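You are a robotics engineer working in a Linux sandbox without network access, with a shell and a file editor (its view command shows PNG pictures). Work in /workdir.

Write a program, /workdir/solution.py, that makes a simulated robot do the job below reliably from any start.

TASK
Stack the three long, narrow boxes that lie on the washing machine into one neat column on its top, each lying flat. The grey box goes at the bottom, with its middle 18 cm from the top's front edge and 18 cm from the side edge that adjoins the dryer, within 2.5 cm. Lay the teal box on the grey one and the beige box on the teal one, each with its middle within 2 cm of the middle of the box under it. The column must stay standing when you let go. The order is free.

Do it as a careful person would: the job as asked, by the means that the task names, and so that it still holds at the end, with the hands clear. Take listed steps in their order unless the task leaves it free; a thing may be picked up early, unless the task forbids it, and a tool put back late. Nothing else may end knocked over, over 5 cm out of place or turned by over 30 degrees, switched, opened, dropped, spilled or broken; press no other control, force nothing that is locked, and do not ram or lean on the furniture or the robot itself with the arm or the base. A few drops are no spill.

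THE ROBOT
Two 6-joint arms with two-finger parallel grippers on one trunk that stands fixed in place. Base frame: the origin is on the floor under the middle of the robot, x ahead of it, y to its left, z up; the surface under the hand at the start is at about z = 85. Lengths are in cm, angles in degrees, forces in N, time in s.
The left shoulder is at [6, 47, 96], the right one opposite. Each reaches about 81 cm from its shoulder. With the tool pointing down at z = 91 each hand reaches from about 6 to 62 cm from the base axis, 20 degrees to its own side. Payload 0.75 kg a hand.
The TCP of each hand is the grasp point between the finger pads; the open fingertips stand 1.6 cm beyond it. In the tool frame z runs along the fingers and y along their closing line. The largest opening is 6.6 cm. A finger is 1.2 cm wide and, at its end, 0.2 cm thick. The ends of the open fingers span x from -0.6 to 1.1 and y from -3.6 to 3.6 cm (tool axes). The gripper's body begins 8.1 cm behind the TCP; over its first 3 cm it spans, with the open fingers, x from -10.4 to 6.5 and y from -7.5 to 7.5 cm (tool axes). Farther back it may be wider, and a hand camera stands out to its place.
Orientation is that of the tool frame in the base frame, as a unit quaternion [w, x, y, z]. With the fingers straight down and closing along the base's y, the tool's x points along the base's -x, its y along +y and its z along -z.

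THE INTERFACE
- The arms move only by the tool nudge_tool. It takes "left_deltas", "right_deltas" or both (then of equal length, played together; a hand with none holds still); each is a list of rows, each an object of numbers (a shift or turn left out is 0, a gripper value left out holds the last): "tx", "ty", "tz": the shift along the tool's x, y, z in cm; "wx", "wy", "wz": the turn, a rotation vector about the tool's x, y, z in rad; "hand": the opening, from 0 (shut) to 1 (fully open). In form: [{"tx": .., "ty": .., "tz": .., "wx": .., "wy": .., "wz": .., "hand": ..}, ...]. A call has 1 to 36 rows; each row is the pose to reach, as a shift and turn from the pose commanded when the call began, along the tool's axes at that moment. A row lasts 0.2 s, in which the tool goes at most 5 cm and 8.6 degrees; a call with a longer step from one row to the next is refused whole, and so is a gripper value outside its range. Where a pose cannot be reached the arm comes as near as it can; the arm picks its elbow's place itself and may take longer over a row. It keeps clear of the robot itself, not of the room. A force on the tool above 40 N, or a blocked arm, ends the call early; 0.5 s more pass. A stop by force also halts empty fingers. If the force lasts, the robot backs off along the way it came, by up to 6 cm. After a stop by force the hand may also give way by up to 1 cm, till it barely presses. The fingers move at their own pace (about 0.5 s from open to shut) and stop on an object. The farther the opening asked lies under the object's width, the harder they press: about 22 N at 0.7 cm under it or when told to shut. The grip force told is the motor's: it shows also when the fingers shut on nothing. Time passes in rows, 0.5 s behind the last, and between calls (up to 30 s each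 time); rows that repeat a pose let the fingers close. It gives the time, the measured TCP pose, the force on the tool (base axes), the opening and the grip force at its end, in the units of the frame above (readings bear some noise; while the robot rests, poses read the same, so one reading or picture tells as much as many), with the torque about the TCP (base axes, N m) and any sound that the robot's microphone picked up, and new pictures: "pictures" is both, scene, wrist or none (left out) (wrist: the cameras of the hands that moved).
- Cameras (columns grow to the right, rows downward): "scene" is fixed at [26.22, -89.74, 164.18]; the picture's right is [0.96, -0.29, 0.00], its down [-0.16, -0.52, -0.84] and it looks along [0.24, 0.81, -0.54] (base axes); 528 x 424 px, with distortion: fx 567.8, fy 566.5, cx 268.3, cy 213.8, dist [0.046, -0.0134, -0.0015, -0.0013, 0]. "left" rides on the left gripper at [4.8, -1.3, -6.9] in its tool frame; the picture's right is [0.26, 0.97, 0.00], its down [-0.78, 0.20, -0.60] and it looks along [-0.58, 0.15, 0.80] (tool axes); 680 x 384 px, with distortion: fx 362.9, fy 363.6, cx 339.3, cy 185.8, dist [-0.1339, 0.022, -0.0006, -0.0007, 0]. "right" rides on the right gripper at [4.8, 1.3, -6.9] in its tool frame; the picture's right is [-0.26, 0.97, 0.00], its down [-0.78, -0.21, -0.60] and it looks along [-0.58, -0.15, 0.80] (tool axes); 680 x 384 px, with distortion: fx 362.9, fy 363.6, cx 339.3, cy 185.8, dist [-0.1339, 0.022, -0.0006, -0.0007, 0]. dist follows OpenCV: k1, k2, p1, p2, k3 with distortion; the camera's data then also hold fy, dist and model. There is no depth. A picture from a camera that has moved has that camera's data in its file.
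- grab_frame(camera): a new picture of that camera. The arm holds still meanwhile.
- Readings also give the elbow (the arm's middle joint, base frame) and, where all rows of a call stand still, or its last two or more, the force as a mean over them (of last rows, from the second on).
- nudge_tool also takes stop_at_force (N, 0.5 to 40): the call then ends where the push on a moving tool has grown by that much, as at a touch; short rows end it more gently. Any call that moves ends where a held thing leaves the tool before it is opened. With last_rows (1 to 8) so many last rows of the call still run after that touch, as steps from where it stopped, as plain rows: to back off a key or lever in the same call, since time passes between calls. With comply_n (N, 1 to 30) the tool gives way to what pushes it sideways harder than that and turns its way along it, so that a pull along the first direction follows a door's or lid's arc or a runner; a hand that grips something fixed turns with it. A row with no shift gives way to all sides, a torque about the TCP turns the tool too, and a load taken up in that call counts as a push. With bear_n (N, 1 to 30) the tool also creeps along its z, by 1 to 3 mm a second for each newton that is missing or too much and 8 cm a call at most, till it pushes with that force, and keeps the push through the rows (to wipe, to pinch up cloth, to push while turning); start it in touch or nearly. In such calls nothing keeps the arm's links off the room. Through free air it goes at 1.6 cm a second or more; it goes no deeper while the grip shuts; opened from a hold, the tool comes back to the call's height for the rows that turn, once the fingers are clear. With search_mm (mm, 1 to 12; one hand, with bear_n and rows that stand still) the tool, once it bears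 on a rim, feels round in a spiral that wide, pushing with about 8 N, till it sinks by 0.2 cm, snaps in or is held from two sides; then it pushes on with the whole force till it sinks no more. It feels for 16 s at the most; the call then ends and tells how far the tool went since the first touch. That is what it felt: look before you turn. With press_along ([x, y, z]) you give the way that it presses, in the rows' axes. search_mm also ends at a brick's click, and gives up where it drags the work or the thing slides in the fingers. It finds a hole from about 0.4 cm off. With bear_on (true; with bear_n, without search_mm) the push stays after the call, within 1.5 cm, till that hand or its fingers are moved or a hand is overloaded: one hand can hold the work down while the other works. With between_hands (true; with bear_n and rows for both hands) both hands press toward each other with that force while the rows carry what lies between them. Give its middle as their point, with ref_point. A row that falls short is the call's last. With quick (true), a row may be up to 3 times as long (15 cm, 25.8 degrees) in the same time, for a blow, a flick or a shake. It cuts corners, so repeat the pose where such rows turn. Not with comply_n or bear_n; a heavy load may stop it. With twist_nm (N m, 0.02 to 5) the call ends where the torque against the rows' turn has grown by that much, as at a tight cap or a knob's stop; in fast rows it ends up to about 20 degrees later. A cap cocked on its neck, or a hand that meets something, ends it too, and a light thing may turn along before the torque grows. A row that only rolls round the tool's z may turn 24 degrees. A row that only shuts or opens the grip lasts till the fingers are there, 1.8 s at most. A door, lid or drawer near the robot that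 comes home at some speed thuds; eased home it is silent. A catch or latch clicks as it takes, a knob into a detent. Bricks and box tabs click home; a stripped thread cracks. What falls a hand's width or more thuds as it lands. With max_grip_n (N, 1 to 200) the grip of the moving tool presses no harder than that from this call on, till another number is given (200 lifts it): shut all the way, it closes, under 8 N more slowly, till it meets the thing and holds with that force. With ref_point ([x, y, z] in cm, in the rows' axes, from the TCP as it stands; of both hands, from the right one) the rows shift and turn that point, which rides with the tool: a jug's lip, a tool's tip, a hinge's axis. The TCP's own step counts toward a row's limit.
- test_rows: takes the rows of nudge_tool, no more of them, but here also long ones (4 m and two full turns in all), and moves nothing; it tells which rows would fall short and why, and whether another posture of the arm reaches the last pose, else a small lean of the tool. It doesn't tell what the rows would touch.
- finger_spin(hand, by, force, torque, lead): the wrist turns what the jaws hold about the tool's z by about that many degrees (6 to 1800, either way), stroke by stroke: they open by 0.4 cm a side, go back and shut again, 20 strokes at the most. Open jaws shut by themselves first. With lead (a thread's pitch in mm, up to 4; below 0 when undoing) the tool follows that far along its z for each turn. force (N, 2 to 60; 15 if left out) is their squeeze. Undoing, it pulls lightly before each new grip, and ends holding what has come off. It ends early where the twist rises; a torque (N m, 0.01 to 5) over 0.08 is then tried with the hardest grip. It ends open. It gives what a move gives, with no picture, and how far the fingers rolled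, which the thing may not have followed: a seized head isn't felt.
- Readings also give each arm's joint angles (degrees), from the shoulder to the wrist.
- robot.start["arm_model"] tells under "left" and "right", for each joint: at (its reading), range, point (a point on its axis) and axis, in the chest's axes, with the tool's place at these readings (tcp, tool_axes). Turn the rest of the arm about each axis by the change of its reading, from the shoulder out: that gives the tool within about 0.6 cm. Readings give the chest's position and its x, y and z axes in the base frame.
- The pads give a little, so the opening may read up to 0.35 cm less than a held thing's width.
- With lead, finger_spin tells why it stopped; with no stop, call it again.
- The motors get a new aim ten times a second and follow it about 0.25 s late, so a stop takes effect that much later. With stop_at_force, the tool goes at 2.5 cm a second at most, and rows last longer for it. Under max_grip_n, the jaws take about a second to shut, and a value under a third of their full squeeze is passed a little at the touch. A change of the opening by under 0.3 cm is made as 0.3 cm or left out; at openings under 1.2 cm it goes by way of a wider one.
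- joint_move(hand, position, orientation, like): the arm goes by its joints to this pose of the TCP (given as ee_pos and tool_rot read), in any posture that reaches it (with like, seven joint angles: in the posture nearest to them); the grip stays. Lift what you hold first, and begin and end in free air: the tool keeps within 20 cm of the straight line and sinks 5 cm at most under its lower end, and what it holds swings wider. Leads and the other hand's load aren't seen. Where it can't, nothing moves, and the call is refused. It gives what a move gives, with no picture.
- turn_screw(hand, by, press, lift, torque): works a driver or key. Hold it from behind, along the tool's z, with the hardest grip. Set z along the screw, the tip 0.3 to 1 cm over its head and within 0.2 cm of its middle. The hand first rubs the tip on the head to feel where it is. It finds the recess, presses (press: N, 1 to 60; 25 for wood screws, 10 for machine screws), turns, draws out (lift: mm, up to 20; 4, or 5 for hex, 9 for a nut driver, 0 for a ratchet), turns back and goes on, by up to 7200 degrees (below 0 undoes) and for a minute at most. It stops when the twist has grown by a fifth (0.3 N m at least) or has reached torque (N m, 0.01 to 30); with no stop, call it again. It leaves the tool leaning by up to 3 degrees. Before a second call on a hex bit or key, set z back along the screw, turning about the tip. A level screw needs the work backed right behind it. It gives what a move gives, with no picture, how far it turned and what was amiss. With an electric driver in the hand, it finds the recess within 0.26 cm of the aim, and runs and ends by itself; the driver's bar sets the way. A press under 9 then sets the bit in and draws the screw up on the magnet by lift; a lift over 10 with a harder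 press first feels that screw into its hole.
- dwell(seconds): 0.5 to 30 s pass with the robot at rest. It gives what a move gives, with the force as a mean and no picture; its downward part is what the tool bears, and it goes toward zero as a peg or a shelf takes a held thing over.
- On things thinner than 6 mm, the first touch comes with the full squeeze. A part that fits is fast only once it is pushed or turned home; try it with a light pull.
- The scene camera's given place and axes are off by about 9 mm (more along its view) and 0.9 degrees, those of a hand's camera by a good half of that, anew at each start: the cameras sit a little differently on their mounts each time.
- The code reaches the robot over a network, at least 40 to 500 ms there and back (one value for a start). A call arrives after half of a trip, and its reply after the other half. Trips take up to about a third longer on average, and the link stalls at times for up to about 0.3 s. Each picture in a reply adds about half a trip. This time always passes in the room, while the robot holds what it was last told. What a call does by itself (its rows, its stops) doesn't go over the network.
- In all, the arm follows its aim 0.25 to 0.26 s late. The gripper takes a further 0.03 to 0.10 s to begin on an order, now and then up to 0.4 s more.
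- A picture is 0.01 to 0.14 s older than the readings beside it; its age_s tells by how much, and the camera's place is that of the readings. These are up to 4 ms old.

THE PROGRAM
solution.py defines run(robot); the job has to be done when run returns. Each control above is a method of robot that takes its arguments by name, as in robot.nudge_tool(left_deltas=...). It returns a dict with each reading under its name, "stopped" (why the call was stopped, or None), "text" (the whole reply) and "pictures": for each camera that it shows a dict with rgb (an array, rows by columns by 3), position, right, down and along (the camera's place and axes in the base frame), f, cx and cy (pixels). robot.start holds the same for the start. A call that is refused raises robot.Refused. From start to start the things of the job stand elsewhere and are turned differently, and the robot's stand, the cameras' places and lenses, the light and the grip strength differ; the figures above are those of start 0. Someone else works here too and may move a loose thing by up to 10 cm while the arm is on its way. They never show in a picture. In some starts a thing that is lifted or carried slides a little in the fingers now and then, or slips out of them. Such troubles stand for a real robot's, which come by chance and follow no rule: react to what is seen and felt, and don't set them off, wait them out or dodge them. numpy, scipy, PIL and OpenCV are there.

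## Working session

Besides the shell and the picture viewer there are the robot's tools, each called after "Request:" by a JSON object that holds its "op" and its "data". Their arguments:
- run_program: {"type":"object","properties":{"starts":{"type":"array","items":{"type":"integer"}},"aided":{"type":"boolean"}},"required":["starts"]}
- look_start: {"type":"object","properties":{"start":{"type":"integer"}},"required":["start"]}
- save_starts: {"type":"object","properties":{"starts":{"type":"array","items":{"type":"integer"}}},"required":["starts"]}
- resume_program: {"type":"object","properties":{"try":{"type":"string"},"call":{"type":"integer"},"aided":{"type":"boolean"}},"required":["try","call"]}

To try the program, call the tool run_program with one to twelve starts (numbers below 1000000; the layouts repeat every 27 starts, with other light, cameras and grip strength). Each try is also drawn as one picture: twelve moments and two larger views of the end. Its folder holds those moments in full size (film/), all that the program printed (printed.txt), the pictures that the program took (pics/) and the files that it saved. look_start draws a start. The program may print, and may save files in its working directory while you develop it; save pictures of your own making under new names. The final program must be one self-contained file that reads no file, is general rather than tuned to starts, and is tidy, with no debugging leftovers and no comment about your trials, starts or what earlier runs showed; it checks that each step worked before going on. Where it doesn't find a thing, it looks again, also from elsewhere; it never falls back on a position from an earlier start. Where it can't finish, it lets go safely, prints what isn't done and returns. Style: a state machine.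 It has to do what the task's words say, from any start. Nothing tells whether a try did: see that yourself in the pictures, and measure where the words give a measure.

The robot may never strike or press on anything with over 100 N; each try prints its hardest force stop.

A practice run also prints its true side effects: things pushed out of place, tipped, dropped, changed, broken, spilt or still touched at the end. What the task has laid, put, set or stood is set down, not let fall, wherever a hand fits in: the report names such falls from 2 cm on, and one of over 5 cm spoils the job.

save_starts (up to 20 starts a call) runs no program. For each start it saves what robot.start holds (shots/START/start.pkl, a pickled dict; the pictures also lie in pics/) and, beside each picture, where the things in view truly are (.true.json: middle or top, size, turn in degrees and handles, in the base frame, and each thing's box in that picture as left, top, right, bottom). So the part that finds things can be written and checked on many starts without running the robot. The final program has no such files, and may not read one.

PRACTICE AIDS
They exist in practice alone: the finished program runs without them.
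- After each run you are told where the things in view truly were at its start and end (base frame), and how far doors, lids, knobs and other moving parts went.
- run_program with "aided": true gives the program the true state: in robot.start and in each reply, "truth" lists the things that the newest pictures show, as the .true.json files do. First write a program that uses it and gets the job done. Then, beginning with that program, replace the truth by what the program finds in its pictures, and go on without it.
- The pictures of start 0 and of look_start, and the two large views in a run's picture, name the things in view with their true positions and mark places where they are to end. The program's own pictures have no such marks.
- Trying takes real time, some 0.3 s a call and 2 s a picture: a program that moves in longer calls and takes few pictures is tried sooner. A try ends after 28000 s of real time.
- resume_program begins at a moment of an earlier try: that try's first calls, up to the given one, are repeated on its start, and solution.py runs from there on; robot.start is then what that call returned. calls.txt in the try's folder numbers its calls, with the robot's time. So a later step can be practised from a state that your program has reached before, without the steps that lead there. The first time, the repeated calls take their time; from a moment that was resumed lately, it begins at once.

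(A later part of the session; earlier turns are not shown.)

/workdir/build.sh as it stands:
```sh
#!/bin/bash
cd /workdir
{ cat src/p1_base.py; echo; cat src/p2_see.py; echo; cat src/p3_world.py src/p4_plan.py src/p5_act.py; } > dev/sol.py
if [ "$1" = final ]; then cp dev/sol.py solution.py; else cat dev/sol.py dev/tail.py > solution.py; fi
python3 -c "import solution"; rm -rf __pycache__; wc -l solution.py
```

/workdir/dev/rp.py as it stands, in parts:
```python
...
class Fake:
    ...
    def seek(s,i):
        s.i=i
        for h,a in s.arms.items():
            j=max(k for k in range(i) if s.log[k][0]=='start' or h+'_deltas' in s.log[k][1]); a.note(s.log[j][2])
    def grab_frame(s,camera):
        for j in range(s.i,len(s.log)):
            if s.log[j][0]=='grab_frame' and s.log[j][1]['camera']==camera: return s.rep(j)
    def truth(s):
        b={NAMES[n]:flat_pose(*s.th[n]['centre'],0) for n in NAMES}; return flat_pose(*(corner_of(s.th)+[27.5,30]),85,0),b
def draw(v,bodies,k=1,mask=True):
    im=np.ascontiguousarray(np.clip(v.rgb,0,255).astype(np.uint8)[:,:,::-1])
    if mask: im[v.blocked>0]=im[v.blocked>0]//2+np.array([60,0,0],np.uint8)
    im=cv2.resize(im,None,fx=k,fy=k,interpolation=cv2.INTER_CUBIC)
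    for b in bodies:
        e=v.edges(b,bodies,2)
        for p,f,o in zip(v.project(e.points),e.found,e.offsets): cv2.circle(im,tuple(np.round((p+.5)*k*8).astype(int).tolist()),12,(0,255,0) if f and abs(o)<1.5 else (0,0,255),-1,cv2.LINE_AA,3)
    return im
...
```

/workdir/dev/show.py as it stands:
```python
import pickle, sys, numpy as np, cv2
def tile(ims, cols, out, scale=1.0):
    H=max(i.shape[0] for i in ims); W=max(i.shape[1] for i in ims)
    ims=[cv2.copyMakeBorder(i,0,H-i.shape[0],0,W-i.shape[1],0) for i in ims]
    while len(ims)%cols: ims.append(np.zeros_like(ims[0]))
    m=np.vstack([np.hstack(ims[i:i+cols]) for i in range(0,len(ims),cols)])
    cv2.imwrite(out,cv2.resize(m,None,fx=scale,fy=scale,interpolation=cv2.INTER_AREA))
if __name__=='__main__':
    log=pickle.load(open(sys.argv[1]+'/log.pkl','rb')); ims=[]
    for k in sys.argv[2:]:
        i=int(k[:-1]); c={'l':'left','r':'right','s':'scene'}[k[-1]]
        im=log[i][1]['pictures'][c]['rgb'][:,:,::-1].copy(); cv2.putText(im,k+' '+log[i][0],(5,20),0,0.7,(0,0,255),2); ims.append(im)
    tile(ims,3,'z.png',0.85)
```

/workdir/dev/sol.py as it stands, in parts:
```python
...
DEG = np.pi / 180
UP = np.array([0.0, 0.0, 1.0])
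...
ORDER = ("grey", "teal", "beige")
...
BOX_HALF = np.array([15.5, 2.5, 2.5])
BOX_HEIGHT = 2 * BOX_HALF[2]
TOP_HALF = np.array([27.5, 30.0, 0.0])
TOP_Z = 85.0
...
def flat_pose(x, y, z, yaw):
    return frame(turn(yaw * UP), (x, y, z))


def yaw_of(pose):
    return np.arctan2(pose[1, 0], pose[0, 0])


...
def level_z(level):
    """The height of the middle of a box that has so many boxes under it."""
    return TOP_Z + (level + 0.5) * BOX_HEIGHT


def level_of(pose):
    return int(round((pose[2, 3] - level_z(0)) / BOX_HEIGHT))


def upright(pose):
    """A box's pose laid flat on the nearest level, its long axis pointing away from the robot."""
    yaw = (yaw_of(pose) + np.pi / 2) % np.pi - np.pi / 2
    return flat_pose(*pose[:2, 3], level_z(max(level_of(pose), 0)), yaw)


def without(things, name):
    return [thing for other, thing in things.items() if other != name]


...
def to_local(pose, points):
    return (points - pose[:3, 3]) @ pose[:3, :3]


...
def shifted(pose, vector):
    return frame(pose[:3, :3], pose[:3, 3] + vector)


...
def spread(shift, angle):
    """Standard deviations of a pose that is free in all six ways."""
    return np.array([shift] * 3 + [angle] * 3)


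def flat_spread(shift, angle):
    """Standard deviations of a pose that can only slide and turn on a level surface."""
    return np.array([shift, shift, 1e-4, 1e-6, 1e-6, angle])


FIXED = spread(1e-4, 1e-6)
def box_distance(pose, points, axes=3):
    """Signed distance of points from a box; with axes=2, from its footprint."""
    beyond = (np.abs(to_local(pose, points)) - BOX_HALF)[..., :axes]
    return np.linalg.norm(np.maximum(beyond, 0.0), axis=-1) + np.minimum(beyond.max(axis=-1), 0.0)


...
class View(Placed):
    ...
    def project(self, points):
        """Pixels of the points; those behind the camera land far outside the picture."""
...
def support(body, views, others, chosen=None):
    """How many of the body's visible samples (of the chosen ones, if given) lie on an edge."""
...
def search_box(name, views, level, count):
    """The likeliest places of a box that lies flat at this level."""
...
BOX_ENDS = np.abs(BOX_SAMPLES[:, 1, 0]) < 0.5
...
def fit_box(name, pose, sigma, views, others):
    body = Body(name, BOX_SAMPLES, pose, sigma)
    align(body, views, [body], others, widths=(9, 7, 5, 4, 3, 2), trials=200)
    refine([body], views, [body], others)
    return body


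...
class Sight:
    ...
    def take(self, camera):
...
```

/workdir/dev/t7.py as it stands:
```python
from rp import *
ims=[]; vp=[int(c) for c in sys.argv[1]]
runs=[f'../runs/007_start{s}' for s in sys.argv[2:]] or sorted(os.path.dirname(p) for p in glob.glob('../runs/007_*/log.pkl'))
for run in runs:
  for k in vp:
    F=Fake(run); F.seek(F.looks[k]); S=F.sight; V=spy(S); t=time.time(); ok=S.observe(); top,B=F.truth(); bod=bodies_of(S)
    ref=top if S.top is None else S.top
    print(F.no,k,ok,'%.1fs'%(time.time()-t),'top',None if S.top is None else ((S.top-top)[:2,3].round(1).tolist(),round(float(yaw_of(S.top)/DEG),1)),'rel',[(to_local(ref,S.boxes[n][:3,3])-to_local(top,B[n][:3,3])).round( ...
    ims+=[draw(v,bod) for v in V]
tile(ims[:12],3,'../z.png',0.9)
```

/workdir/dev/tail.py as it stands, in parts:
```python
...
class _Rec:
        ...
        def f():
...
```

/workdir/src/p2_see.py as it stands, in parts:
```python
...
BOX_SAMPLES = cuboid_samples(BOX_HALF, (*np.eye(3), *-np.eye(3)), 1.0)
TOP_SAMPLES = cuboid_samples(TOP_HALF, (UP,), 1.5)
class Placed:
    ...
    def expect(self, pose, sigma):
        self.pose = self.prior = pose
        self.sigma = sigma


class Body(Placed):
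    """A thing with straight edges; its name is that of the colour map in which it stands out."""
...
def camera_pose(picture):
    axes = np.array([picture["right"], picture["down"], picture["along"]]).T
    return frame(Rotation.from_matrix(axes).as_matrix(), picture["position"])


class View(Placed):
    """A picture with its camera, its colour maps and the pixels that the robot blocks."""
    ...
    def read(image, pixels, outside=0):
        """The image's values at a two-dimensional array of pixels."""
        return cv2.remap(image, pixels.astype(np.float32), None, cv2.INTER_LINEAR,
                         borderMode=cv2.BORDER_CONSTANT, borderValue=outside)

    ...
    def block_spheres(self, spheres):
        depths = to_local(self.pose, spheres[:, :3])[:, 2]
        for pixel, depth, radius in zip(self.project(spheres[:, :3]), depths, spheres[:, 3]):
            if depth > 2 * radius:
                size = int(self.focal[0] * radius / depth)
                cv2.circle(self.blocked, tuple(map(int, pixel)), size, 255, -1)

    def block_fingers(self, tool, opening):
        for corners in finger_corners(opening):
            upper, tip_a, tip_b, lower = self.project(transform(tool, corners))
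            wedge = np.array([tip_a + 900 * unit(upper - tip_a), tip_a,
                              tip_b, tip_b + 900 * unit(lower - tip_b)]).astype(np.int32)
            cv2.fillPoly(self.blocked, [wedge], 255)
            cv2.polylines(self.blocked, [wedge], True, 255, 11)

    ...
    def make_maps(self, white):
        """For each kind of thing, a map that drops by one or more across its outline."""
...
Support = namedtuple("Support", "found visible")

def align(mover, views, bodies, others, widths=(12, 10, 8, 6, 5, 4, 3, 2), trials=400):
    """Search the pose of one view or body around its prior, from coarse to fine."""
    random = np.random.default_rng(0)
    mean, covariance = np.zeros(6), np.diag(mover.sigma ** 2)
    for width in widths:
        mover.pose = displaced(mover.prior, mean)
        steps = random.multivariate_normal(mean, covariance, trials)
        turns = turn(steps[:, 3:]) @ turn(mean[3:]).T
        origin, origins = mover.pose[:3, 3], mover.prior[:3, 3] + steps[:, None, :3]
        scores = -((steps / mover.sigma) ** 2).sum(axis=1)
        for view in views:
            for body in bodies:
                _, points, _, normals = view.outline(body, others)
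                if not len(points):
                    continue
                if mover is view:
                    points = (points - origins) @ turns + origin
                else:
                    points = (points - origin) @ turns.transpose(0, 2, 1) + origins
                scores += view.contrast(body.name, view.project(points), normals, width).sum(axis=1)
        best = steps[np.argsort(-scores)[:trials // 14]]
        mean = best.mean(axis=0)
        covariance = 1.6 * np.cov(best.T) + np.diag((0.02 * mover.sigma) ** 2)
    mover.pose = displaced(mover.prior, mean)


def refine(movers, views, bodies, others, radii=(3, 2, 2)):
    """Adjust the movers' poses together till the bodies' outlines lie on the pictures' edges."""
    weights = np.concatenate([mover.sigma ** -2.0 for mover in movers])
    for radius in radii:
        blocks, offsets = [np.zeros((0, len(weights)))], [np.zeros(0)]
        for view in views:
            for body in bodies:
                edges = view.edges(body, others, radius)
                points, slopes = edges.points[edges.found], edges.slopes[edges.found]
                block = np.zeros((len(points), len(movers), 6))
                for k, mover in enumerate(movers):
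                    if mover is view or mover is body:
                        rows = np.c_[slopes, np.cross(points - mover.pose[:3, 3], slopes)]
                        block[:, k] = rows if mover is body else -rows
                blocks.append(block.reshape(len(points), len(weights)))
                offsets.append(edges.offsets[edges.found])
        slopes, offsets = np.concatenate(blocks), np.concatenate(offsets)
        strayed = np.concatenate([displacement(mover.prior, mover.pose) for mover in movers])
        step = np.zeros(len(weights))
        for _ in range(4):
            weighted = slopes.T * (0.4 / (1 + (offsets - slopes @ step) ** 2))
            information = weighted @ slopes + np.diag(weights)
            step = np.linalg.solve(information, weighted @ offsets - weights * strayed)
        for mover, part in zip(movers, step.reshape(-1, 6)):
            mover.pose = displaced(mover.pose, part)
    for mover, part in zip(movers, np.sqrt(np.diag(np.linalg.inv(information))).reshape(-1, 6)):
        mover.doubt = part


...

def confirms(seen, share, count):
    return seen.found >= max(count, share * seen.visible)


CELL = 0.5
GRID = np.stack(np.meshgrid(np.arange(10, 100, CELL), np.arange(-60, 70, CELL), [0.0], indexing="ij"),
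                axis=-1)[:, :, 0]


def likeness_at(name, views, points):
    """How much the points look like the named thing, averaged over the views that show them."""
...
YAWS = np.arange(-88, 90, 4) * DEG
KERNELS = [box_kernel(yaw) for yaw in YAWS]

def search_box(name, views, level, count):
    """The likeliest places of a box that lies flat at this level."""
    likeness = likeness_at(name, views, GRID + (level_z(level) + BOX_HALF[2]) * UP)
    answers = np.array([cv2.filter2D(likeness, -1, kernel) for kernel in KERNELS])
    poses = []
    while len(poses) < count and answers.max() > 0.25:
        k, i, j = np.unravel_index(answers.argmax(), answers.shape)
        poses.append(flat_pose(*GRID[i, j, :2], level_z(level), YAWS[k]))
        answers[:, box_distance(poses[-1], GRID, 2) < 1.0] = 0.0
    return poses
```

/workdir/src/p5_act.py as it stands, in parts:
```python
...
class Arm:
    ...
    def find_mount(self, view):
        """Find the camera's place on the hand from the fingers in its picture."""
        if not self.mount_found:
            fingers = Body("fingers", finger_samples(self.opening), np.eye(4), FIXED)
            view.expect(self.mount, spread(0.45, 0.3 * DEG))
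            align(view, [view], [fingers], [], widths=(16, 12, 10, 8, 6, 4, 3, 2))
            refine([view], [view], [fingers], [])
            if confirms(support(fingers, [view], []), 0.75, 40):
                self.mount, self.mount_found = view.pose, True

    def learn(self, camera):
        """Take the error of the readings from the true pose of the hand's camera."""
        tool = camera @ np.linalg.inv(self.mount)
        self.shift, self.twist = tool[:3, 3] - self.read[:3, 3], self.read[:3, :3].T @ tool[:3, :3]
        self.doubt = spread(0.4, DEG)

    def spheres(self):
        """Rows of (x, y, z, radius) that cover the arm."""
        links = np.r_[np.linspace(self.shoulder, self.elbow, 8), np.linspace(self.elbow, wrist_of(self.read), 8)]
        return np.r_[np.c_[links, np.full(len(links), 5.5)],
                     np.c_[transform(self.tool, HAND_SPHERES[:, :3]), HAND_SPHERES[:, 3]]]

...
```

View /workdir/z.png

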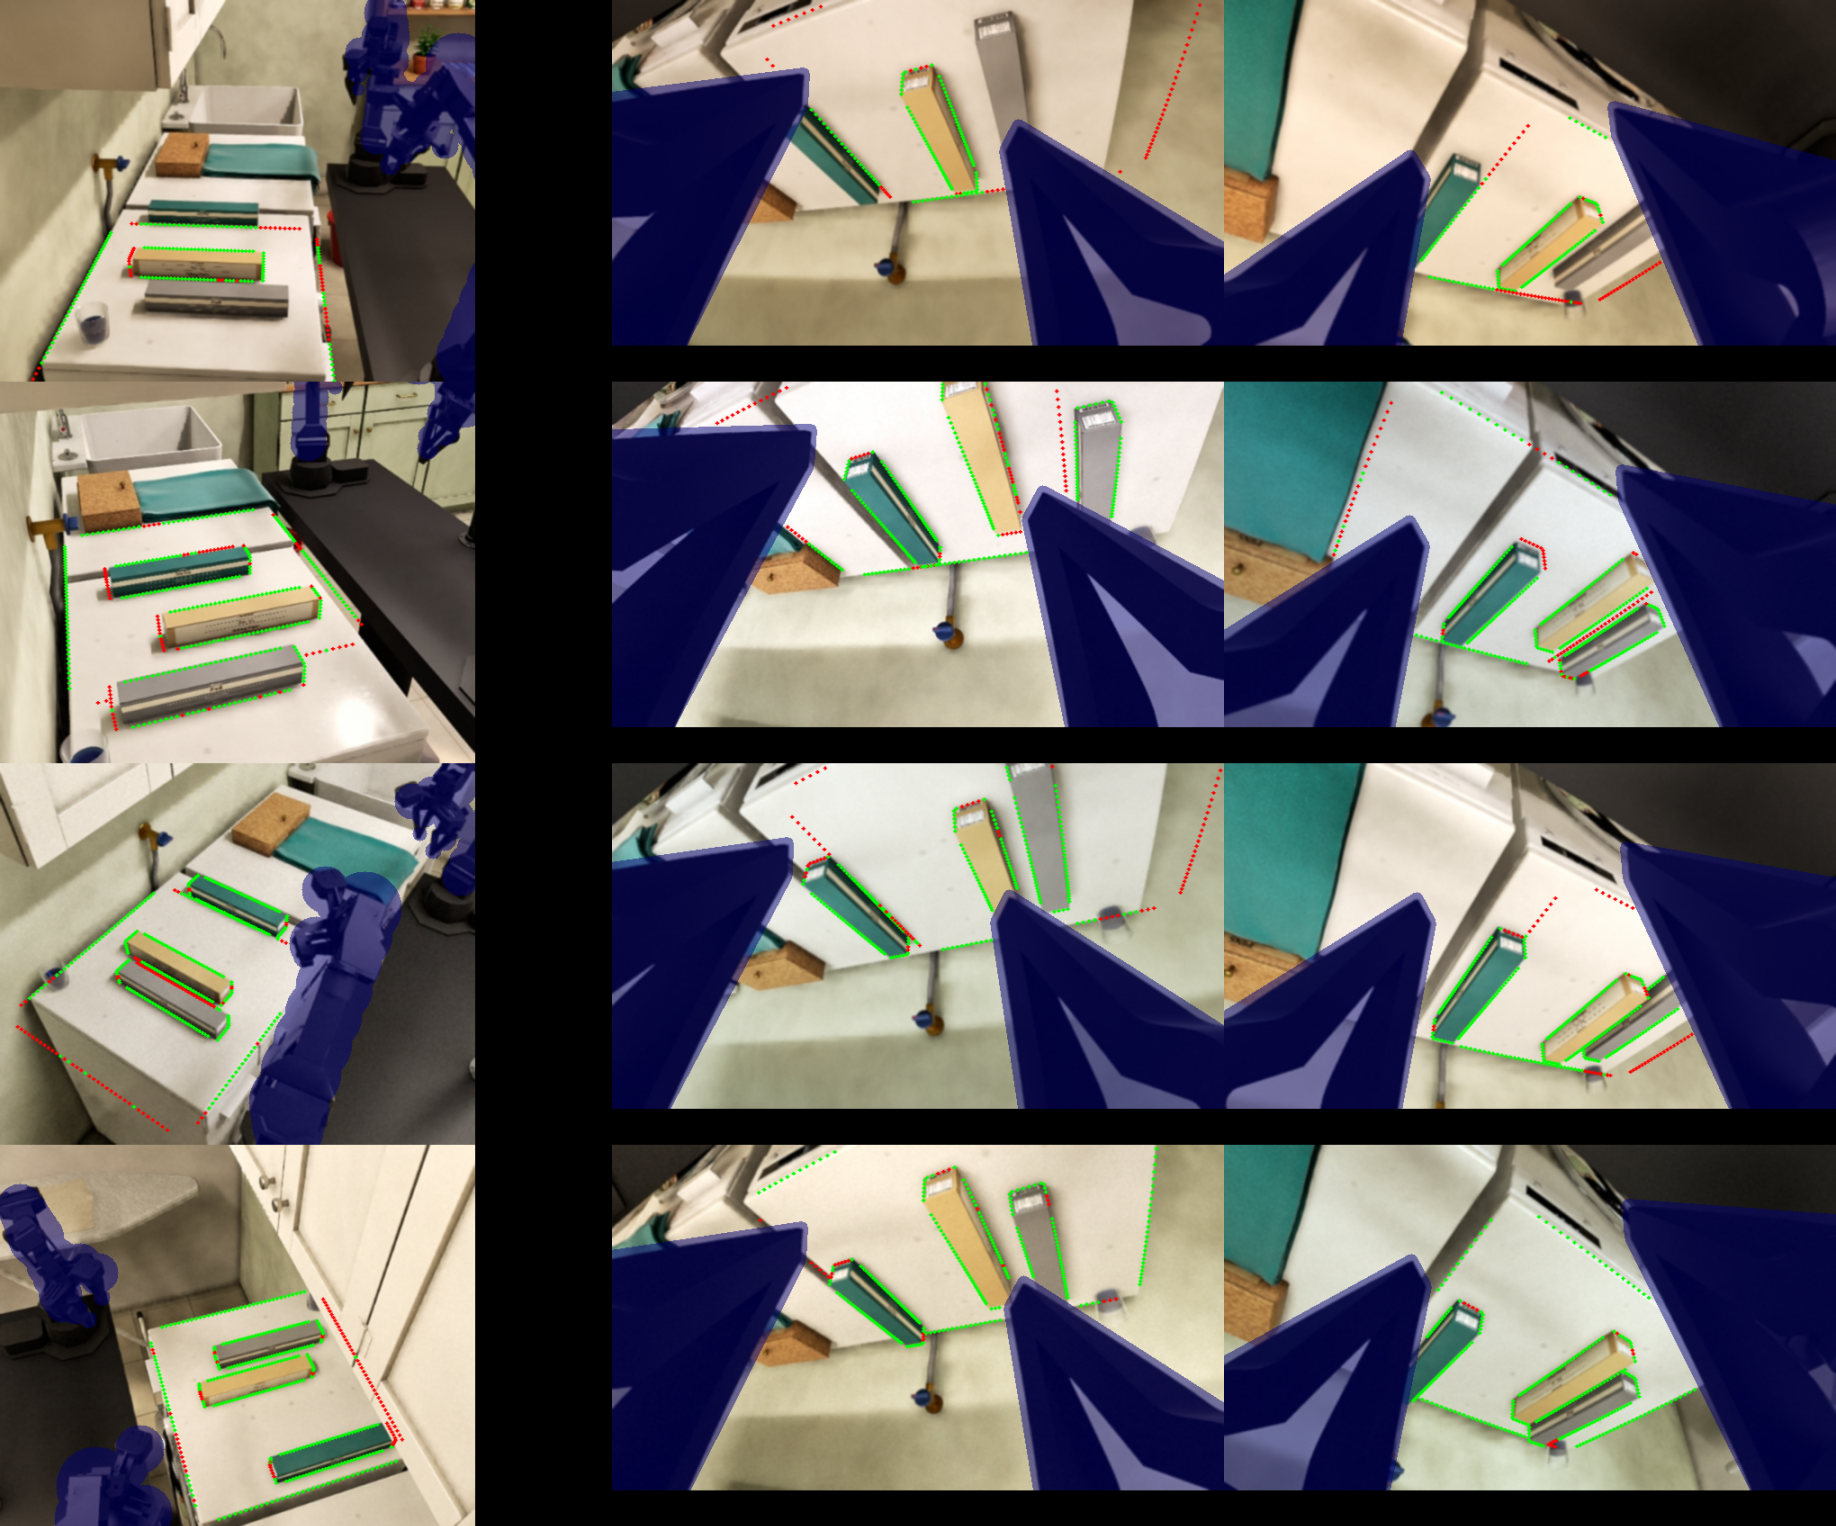

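```bash
cd /workdir/dev; cat > t8.py <<'E'
from rp import *
ims=[]
for s,k in [(1,0),(1,1),(16,2),(17,1),(8,2)]:
    F=Fake(f'../runs/007_start{s}'); F.seek(F.looks[k]); S=F.sight; v=S.take('scene'); top,B=F.truth()
    bod=[]
    for n in ORDER:
        b=fit_box(n,B[n],flat_spread(1.5,2*DEG),[v],[]); bod.append(b)
        print(s,k,n,'from truth',(b.pose-B[n])[:2,3].round(1),tuple(support(b,[v],[])),tuple(support(b,[v],[],BOX_ENDS)),'| search',[((p-B[n])[:2,3].round(1).tolist(),int(yaw_of(p)/DEG),(lambda f:((f.pose-B[n])[:2,3].round(1).tolist(),tuple(support(f,[v],[]))))(fit_box(n,p,flat_spread(1.2,3*DEG),[v],[]))) for p in search_box(n,[v],0,3)])
    c=v.project(B['beige'][:3,3]); x0,y0=int(max(c[0]-130,0)),int(max(c[1]-85,0))
    ims.append(draw(v,bod,3)[3*y0:3*y0+510,3*x0:3*x0+780])
tile(ims,2,'../z.png',1)
E
python3 t8.py
```

```text
1 0 grey from truth [1.2 2.9] (50, 86) (13, 24) | search [([50.2, -79.7], -88, ([54.4, -79.5], (25, 86))), ([50.2, -42.7], -88, ([54.4, -42.9], (31, 86))), ([50.2, -14.7], -88, ([54.1, -14.6], (23, 55)))]
1 0 teal from truth [0.4 4.5] (64, 86) (9, 24) | search [([1.1, 5.8], 0, ([0.4, 4.7], (71, 86))), ([-11.9, -36.2], 4, ([-10.9, -36.4], (41, 86))), ([-27.9, -23.7], -84, ([-27.9, -23.5], (33, 86)))]
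1 0 beige from truth [1.3 3.9] (72, 86) (12, 24) | search [([0.9, 4.3], 0, ([1.2, 3.9], (72, 86))), ([-30.6, -8.7], 88, ([-30.6, -8.4], (25, 86))), ([8.9, -51.2], 88, ([10.6, -51.4], (25, 86)))]
1 1 grey from truth [1.2 3. ] (45, 86) (13, 24) | search [([50.2, -79.7], -88, ([54.4, -79.6], (24, 86))), ([1.2, 3.3], 0, ([1.2, 3.1], (45, 86))), ([50.2, -14.7], -88, ([53.8, -15.0], (15, 58)))]
1 1 teal from truth [0.4 4.5] (58, 86) (9, 24) | search [([1.1, 5.8], 0, ([0.4, 4.7], (71, 86))), ([-11.9, -36.2], 4, ([-10.9, -36.4], (41, 86))), ([-12.4, -15.7], 4, ([-11.7, -13.9], (33, 86)))]
1 1 beige from truth [1.2 3.8] (73, 86) (13, 24) | search [([0.4, 4.3], 0, ([1.2, 3.9], (73, 86))), ([-30.6, -6.2], 84, ([-30.7, -6.3], (40, 81))), ([8.9, -51.2], 88, ([10.5, -51.3], (26, 86)))]
16 2 grey from truth [-0.   0.7] (48, 86) (14, 24) | search [([-9.2, -92.3], 0, ([-10.7, -94.1], (31, 86))), ([7.3, -92.3], 0, ([7.4, -92.9], (30, 86))), ([-0.7, 0.7], 0, ([-0.0, 0.7], (51, 86)))]
16 2 teal from truth [-0.4  1.2] (72, 86) (10, 24) | search [([-1.0, 1.7], 0, ([-0.4, 1.2], (72, 86))), ([-13.0, -42.8], 4, ([-12.8, -43.0], (42, 86))), ([-12.5, -20.8], 0, ([-12.5, -19.8], (31, 86)))]
16 2 beige from truth [0.1 0.8] (75, 86) (13, 24) | search [([-0.6, 1.5], 0, ([0.0, 0.9], (75, 86))), ([14.4, -52.5], 88, ([14.5, -52.7], (32, 86))), ([24.4, -52.5], -88, ([24.3, -52.9], (32, 86)))]
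17 1 grey from truth [0.4 2.1] (48, 86) (17, 24) | search [([-0.3, 5.0], 0, ([0.6, 4.1], (13, 86))), ([29.7, -68.0], -88, ([30.3, -67.6], (21, 86))), ([29.2, -8.5], 88, ([27.2, -9.5], (34, 86)))]
17 1 teal from truth [0.9 0.5] (18, 21) (12, 15) | search [([-33.4, -32.5], -88, ([-32.5, -32.4], (30, 84))), ([1.1, -33.0], -88, ([1.5, -32.2], (29, 86))), ([-12.4, -24.5], 0, ([-11.6, -24.8], (5, 86)))]
17 1 beige from truth [0.6 1. ] (47, 49) (14, 14) | search [([7.1, -64.2], -88, ([9.9, -66.2], (31, 86))), ([0.6, 3.3], -8, ([0.6, 1.1], (48, 50))), ([19.6, -64.2], -84, ([20.2, -65.8], (34, 86)))]
8 2 grey from truth [-0.8 -1.1] (79, 86) (17, 24) | search [([-1.6, -1.5], 0, ([-0.9, -1.2], (80, 86))), ([-2.1, -5.5], 0, ([-1.0, -1.2], (80, 86))), ([14.4, 28.0], 88, ([14.7, 28.0], (32, 86)))]
8 2 teal from truth [-0.4 -1.2] (70, 86) (8, 24) | search [([-1.6, -1.6], 0, ([-1.1, -1.1], (73, 86))), ([-18.1, -0.6], -4, ([-17.4, -0.8], (34, 54))), ([14.9, -1.1], 4, ([14.1, -1.3], (30, 86)))]
8 2 beige from truth [-0.9 -1. ] (80, 86) (18, 24) | search [([-0.7, -1.6], 0, ([-0.9, -1.0], (80, 86))), ([-7.7, 25.9], 0, ([-8.5, 29.9], (48, 60))), ([-31.2, 4.4], 88, ([-31.6, 5.1], (35, 76)))]
```

View /workdir/z.png

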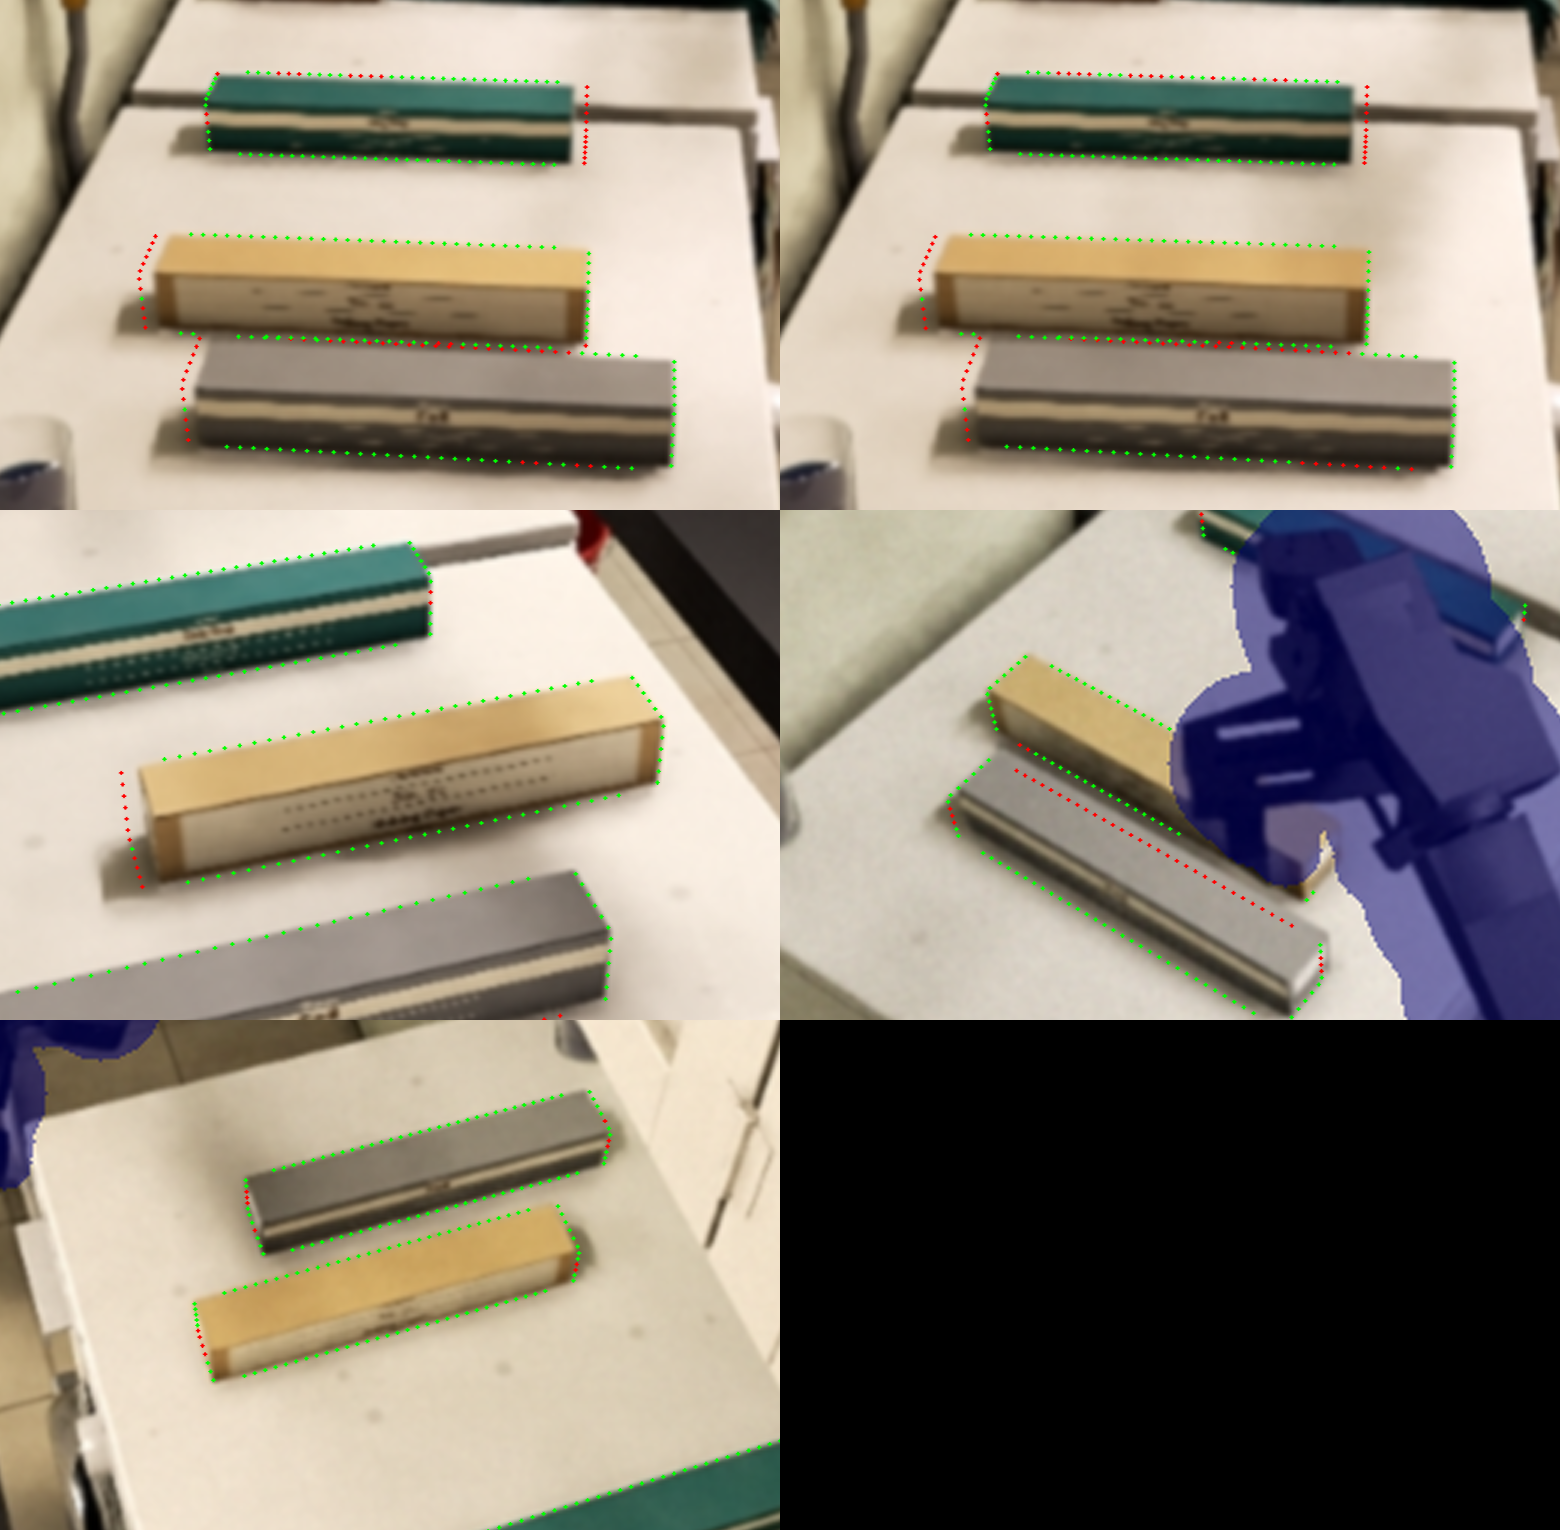

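```bash
cd /workdir; python3 - <<'E'
s=open('src/p2_see.py').read()
s=s.replace('''def align(mover, views, bodies, others, widths=(12, 10, 8, 6, 5, 4, 3, 2), trials=400):
    """Search the pose of one view or body around its prior, from coarse to fine."""
    random = np.random.default_rng(0)
    mean, covariance = np.zeros(6), np.diag(mover.sigma ** 2)
''','''def align(mover, views, bodies, others, widths, trials, slack=1.0):
    """Search the pose of one view or body around its prior, from coarse to fine."""
    random = np.random.default_rng(0)
    sigma = slack * mover.sigma
    mean, covariance = np.zeros(6), np.diag(sigma ** 2)
''').replace("scores = -((steps / mover.sigma) ** 2).sum(axis=1)","scores = -((steps / sigma) ** 2).sum(axis=1)").replace("np.diag((0.02 * mover.sigma) ** 2)","np.diag((0.02 * sigma) ** 2)")
s=s.replace('''    for mover, part in zip(movers, np.sqrt(np.diag(np.linalg.inv(information))).reshape(-1, 6)):
        mover.doubt = part
''','')
s=s.replace('''def confirms(seen, share, count):
    return seen.found >= max(count, share * seen.visible)
''','''def confirms(seen, share, count):
    return seen.found >= max(count, share * seen.visible)


def evidence(body, views, others):
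    found, visible = support(body, views, others)
    return found - 0.7 * (visible - found)
''')
i=s.index('def search_box(')
s=s[:i]+'''def ground_for_boxes(views, top):
    """Where a box's middle may lie: on the top or, as long as that isn't known, amid white."""
    if top is not None:
        return (np.abs(to_local(top, GRID)[..., :2]) < TOP_HALF[:2] + 1.0).all(axis=-1)
    white = likeness_at("top", views, GRID + TOP_Z * UP)
    return cv2.blur(white, (int(36 / CELL), int(44 / CELL)), borderType=cv2.BORDER_CONSTANT) > 0.28


def search_box(name, views, level, ground, count):
    """The likeliest places of a box that lies flat at this level."""
    likeness = likeness_at(name, views, GRID + (level_z(level) + BOX_HALF[2]) * UP)
    answers = np.array([cv2.filter2D(likeness, -1, kernel) * ground for kernel in KERNELS])
    poses = []
    while len(poses) < count and answers.max() > 0.2:
        k, i, j = np.unravel_index(answers.argmax(), answers.shape)
        poses.append(flat_pose(*GRID[i, j, :2], level_z(level), YAWS[k]))
        answers[:, box_distance(poses[-1], GRID, 2) < 0.0] = 0.0
    return poses
'''
open('src/p2_see.py','w').write(s)
s=open('src/p5_act.py').read()
s=s.replace("align(view, [view], [fingers], [], widths=(16, 12, 10, 8, 6, 4, 3, 2))","align(view, [view], [fingers], [], (16, 12, 10, 8, 6, 4, 3, 2), 400)")
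open('src/p5_act.py','w').write(s)
E
cat > src/p3_world.py <<'E'
# --------------------------------------------------------------------------- keeping track

AHEAD = GRID[40:130:3, 80:200:3] + TOP_Z * UP
BOX_ENDS = np.abs(BOX_SAMPLES[:, 1, 0]) < 0.5
TOP_EDGES = [TOP_SAMPLES[:, 3] @ outward > 0.5 for outward in (*np.eye(3)[:2], *-np.eye(3)[:2])]


def fit_box(name, pose, sigma, views, others):
    body = Body(name, BOX_SAMPLES, pose, sigma)
    align(body, views, [body], others, (9, 7, 5, 4, 3, 2), 200)
    refine([body], views, [body], others)
    return body


def is_seen(body, views, others):
    return (confirms(support(body, views, others), 0.5, 20)
            and confirms(support(body, views, others, BOX_ENDS), 0.4, 4))


def rests_on(upper, lower):
    return level_of(upper) == level_of(lower) + 1 and box_distance(lower, upper[:3, 3], 2) < 0.5


def fit_top(views, boxes):
    """The machine's top: the large white rectangle on which the boxes lie."""
    middles = np.array([box.pose[:2, 3] for box in boxes])
    low, high = middles.max(axis=0) - TOP_HALF[:2], middles.min(axis=0) + TOP_HALF[:2]
    tops = []
    for x, y in product(np.linspace(low[0] + 14, high[0] - 14, 4), np.arange(low[1] + 2, high[1], 3.0)):
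        top = Body("top", TOP_SAMPLES, flat_pose(x, y, TOP_Z, 0.0), np.array([4, 1.5, 1, 1, 1, 1]) * flat_spread(1, 2 * DEG))
        align(top, views, [top], boxes, (12, 9, 6, 4, 3), 150)
        refine([top], views, [top], boxes, (5, 3))
        tops.append(top)
    top = max(tops, key=lambda top: evidence(top, views, boxes))
    top.expect(top.pose, flat_spread(3.0, 3 * DEG))
    return top


class Sight:
    """Keeps track of the machine's top and the boxes with the three cameras."""

    def __init__(self, robot, arms):
        self.robot, self.arms = robot, arms
        self.whites = {}
        self.scene_camera = self.top = None
        self.boxes = {}

    def take(self, camera):
        picture = self.robot.grab_frame(camera=camera)["pictures"][camera]
        view = View(camera, picture, camera_pose(picture), spread(1.2, 0.55 * DEG))
        view.make_maps(self.whites.setdefault(camera, view.white(AHEAD)))
        if camera in self.arms:
            arm = self.arms[camera]
            arm.find_mount(view)
            view.expect(arm.tool @ arm.mount, arm.doubt)
            view.block_fingers(arm.tool, arm.opening)
        elif self.scene_camera is not None:
            view.expect(self.scene_camera, FIXED)
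        for hand, arm in self.arms.items():
            if hand != camera:
                view.block_spheres(arm.spheres())
        return view

    def locate_box(self, name, expected, views, others):
        """The box as the views show it: where it is expected, or else anywhere; None if it is nowhere."""
        if expected is not None:
            covered = any(rests_on(other.pose, expected) for other in others)
            body = fit_box(name, expected, flat_spread(0.8, 2 * DEG) * (0.4 if covered else 1), views, others)
            if is_seen(body, views, others):
                return body
            if covered:
                return Body(name, BOX_SAMPLES, expected, FIXED)
        ground, sigma = ground_for_boxes(views, self.top), flat_spread(1.2, 3 * DEG)
        places = search_box(name, views, 0, ground, 5)
        if self.top is None:
            sigma[2] = 1.0      # the scene camera's distance isn't known yet
        else:
            places += [pose for level in (1, 2) for pose in search_box(name, views, level, ground, 2)]
            places += [shifted(other.pose, -BOX_HEIGHT * UP) for other in others if level_of(other.pose) > 0]
        bodies = [fit_box(name, pose, sigma, views, others) for pose in places]
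        return max((body for body in bodies if is_seen(body, views, others)),
                   key=lambda body: evidence(body, views, others), default=None)

    def locate_boxes(self, expected, views):
        """The boxes that the views show, the highest first since they hide the others."""
        bodies = {name: Body(name, BOX_SAMPLES, pose, FIXED) for name, pose in expected.items()}
        for name in sorted(reversed(ORDER), key=lambda name: -level_of(expected[name]) if name in expected else 0):
            bodies[name] = self.locate_box(name, expected.get(name), views, without(bodies, name))
            if bodies[name] is None:
                del bodies[name]
        for body in bodies.values():
            body.prior, body.sigma = upright(body.pose), np.maximum(body.sigma * (body.sigma[0] < 0.5), flat_spread(3.0, 5 * DEG) * (body.sigma[0] > 0.5))
        return list(bodies.values())

    def observe(self):
        """Look with all cameras; tells whether the top and every box were seen."""
        views = scene, *hands = [self.take(camera) for camera in ("scene", *self.arms)]
        first = self.top is None
        top = [] if first else [Body("top", TOP_SAMPLES, self.top, FIXED)]
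        boxes = self.locate_boxes(self.boxes, [scene])
        if not boxes + top:
            return False
        refine([scene] + boxes, [scene], boxes, boxes, (6, 4, 3))
        for view in hands:
            align(view, [view], boxes + top, boxes, (16, 14, 12, 10, 8, 6, 5, 4, 3, 2), 500, 1.5 if first else 1.0)
        refine(views + boxes, views, boxes + top, boxes, (4, 3, 2))
        boxes = self.locate_boxes({**self.boxes, **{box.name: box.pose for box in boxes}}, views)
        if not boxes:
            return False
        top = top or [fit_top(views, boxes)]
        refine(views + boxes + top, views, boxes + top, boxes, (5, 4, 3, 2, 2))
        if first:
            if len(boxes) < len(ORDER) or not all(confirms(support(top[0], views, boxes, edge), 0.4, 12) for edge in TOP_EDGES):
                return False
            self.scene_camera, self.top = scene.pose, top[0].pose
        for view in hands:
            if confirms(Support(*np.sum([support(body, [view], boxes) for body in boxes + top], axis=0)), 0.45, 30):
                self.arms[view.name].learn(view.pose)
        self.boxes.update({box.name: upright(box.pose) for box in boxes})
        return len(boxes) == len(ORDER)

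    def find_held(self, name, expected, hand):
        """The pose of a box in a hand, as the other two cameras show it; None if they don't."""
        views = [self.take(camera) for camera in ("scene", *self.arms) if camera != hand]
        others = [Body(other, BOX_SAMPLES, pose, FIXED) for other, pose in self.boxes.items() if other != name]
        body = fit_box(name, expected, np.array([1.5, 0.7, 0.7, 2 * DEG, 5 * DEG, 2.5 * DEG]), views, others)
        return body.pose if is_seen(body, views, others) else None


E
./build.sh; cd dev; sed -i "s/' '.join('%d\/%d'%support(b,V,bod) for b in bod))/' '.join('%d\/%d'%support(b,V,bod) for b in bod),'| ends',' '.join('%d\/%d'%support(b,V,bod,BOX_ENDS) for b in bod[:-1]),'| top',' '.join('%d\/%d'%support(b,V,bod,e) for b in bod[-1:] for e in TOP_EDGES))/" t7.py; python3 t7.py 012 | sed 's/, -\?0.0\]/]/g'
```

```text
1123 solution.py
1 0 True 2.3s top ([0.1, 0.3], 0.4) rel [[0.2, 0.1], [0.4, -0.1], [0.3, 0.1]] [1, 1] 251/258 157/213 185/204 278/284 | ends 68/72 46/54 35/48 | top 101/101 89/90 65/70 23/23
1 1 True 2.3s top ([0.2, 0.4], 0.4) rel [[0.2, 0.0], [0.2, -0.1], [0.2, -0.0]] [1, 1] 233/234 161/208 205/217 286/290 | ends 62/62 57/60 48/60 | top 113/113 66/66 61/65 46/46
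1 2 True 2.2s top ([0.1, 0.1], 0.4) rel [[0.2, 0.2], [0.3, 0.1], [0.2, 0.2]] [1, 1] 221/246 175/205 155/173 276/291 | ends 60/60 59/60 32/49 | top 115/117 71/74 53/55 37/45
15 0 True 2.1s top ([-0.1, -0.5], -0.3) rel [[0.4, 0.3], [0.5, 0.1], [0.4, 0.3]] [1, 1] 227/247 225/255 217/229 300/330 | ends 57/67 39/69 37/49 | top 99/99 90/93 41/67 70/71
15 1 True 2.1s top ([0.2, -0.3], -0.2) rel [[0.1, 0.2], [0.3, 0.1], [0.2, 0.2]] [1, 1] 214/222 205/224 141/169 252/286 | ends 63/71 41/60 44/51 | top 102/102 55/57 32/56 63/71
15 2 True 2.1s top ([0.1, -0.4], 0.2) rel [[0.3, 0.4], [0.2, 0.3], [0.2, 0.4]] [1, 1] 250/258 148/160 193/207 286/320 | ends 64/72 36/48 46/60 | top 119/120 73/77 44/66 50/57
16 0 True 2.5s top ([0.2, -0.6], -0.2) rel [[0.2, 0.3], [0.2, 0.0], [0.2, 0.2]] [1, 1] 216/237 236/258 211/229 233/248 | ends 48/52 52/72 54/60 | top 87/88 48/60 50/50 48/50
16 1 True 1.8s top ([0.3, -0.6], -0.0) rel [[2.8, 5.5, 5.0], [0.1, 0.1], [0.2, 0.2]] [1, 1] 209/212 202/238 95/137 214/227 | ends 59/62 49/60 15/44 | top 96/96 34/38 43/48 41/45
16 2 True 2.1s top ([0.6, -0.8], -0.1) rel [[0.1, 0.4], [0.0, 0.2], [0.0, 0.4]] [1, 1] 231/233 211/235 200/218 253/271 | ends 58/60 45/60 37/50 | top 111/115 46/50 40/44 56/62
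17 0 True 1.6s top ([-0.6, 0.5], 0.5) rel [[0.2, 0.2], [0.4, 0.0], [0.3, 0.3]] [1, 1] 211/230 237/258 165/197 254/267 | ends 48/60 51/72 38/41 | top 97/105 85/85 39/40 33/37
17 1 True 2.4s top ([-0.3, 0.6], 0.6) rel [[0.2, 0.6], [0.2, -0.1], [0.2, 0.0]] [1, 1] 168/173 162/170 110/197 249/250 | ends 60/63 42/50 53/60 | top 101/102 67/67 35/35 46/46
17 2 True 2.0s top ([0.0, 0.1], 0.6) rel [[0.1, 0.3], [0.1, 0.2], [0.2, 0.3]] [1, 1] 233/250 186/198 155/187 244/257 | ends 60/64 36/48 54/57 | top 113/117 79/79 15/16 37/45
19 0 True 2.0s top ([-0.5, -0.8], -0.5) rel [[0.4, 0.3], [0.4, 0.1], [0.4, 0.2]] [1, 1] 202/211 242/258 199/214 280/299 | ends 57/66 56/72 48/58 | top 81/86 78/78 45/55 76/80
19 1 True 2.1s top ([-0.3, -0.5], -0.3) rel [[0.3, 0.2], [0.3, 0.0], [0.4, 0.1]] [1, 1] 193/203 210/218 114/126 268/271 | ends 50/60 45/53 30/41 | top 85/86 63/63 47/48 73/74
19 2 True 2.2s top ([-0.2, -0.7], -0.3) rel [[0.4, 0.2], [0.3, 0.1], [0.3, 0.2]] [1, 1] 238/250 223/238 137/157 306/316 | ends 58/68 57/72 41/61 | top 90/91 75/75 51/55 90/95
2 0 True 2.1s top ([0.0, -0.1], 0.2) rel [[0.4, 0.3], [0.4, 0.1], [0.4, 0.2]] [1, 0] 202/205 238/252 215/222 261/317 | ends 63/66 52/66 54/59 | top 46/90 93/95 63/71 59/61
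2 1 True 2.0s top ([-0.1], -0.0) rel [[0.3, 0.2], [0.3, 0.0], [0.4, 0.2]] [1, 1] 220/223 199/227 139/159 254/307 | ends 57/60 50/60 43/47 | top 56/95 62/62 69/75 67/75
2 2 True 1.9s top ([0.1, -0.1], 0.1) rel [[0.3, 0.2], [0.2, 0.1], [0.3, 0.2]] [1, 1] 251/258 209/219 169/183 266/313 | ends 67/72 50/60 56/70 | top 67/105 81/82 45/47 73/79
32 0 True 2.0s top ([-0.5, -0.2], 0.1) rel [[0.4, 0.3], [0.4, 0.1], [0.5, 0.3]] [1, 0] 185/191 215/234 188/216 273/277 | ends 54/60 41/60 56/58 | top 84/87 100/100 54/55 35/35
32 1 True 2.1s top ([-0.2, 0.2], 0.3) rel [[0.3, 0.1], [0.3, -0.1], [0.5, 0.1]] [1, 1] 240/246 120/169 118/153 259/271 | ends 56/62 49/51 31/38 | top 93/97 59/59 69/70 38/45
32 2 True 2.0s top ([-0.1, -0.3], 0.2) rel [[0.3, 0.3], [0.2, 0.2], [0.4, 0.4]] [1, 1] 234/258 180/194 162/192 316/330 | ends 66/72 34/48 65/69 | top 104/106 84/84 95/98 33/42
4 0 True 1.7s top ([-0.0, -0.2], -0.2) rel [[0.3, 0.2], [0.3, 0.0], [0.3, 0.1]] [1, 1] 227/240 239/258 207/222 289/295 | ends 59/63 53/72 54/60 | top 92/92 88/89 61/66 48/48
4 1 True 1.8s top ([-0.1, -0.1], -0.2) rel [[0.3, 0.1], [0.3, -0.1], [0.3, 0.1]] [1, 1] 217/223 224/235 138/165 267/285 | ends 67/72 50/60 44/52 | top 108/109 59/59 62/67 38/50
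4 2 True 1.8s top ([0.2, -0.3], -0.0) rel [[0.2, 0.2], [0.1, 0.2], [0.2, 0.3]] [1, 1] 224/258 214/225 197/216 295/308 | ends 68/72 49/60 49/60 | top 120/120 75/80 51/56 49/52
8 0 True 2.2s top ([-0.4, -0.4], -0.7) rel [[0.4, 0.2], [0.6, 0.0], [0.5, 0.2]] [1, 1] 235/249 188/200 195/226 252/313 | ends 51/63 56/64 29/60 | top 47/92 94/94 62/72 49/55
8 1 True 2.2s top ([-0.8, -0.3], -0.3) rel [[0.7, 0.2], [0.6, -0.0], [0.6, 0.1]] [1, 1] 208/216 192/208 217/240 211/266 | ends 51/59 45/60 37/60 | top 58/100 57/58 28/40 68/68
8 2 True 2.0s top ([-0.2, -0.5], -0.7) rel [[0.5, 0.2], [0.6, 0.1], [0.6, 0.2]] [1, 1] 246/258 184/209 213/224 239/290 | ends 60/72 27/52 60/69 | top 61/105 87/87 29/36 62/62
9 0 True 1.7s top ([-0.0, -0.7], -0.1) rel [[0.3, 0.2], [0.3, 0.0], [0.3, 0.1]] [1, 0] 217/224 239/258 214/228 277/287 | ends 56/61 53/72 44/48 | top 82/90 87/87 55/57 53/53
9 1 True 1.6s top ([0.5, -0.6], 0.3) rel [[0.2, 0.2], [0.0, 0.3], [0.2, 0.2]] [1, 1] 223/224 205/213 136/170 257/268 | ends 59/60 45/53 47/50 | top 97/102 57/58 56/59 47/49
9 2 True 1.6s top ([0.2, -0.4], 0.2) rel [[0.2, 0.2], [0.1, 0.2], [0.2, 0.2]] [1, 1] 251/258 207/224 190/202 294/312 | ends 68/72 55/72 55/59 | top 104/114 81/81 60/63 49/54
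```

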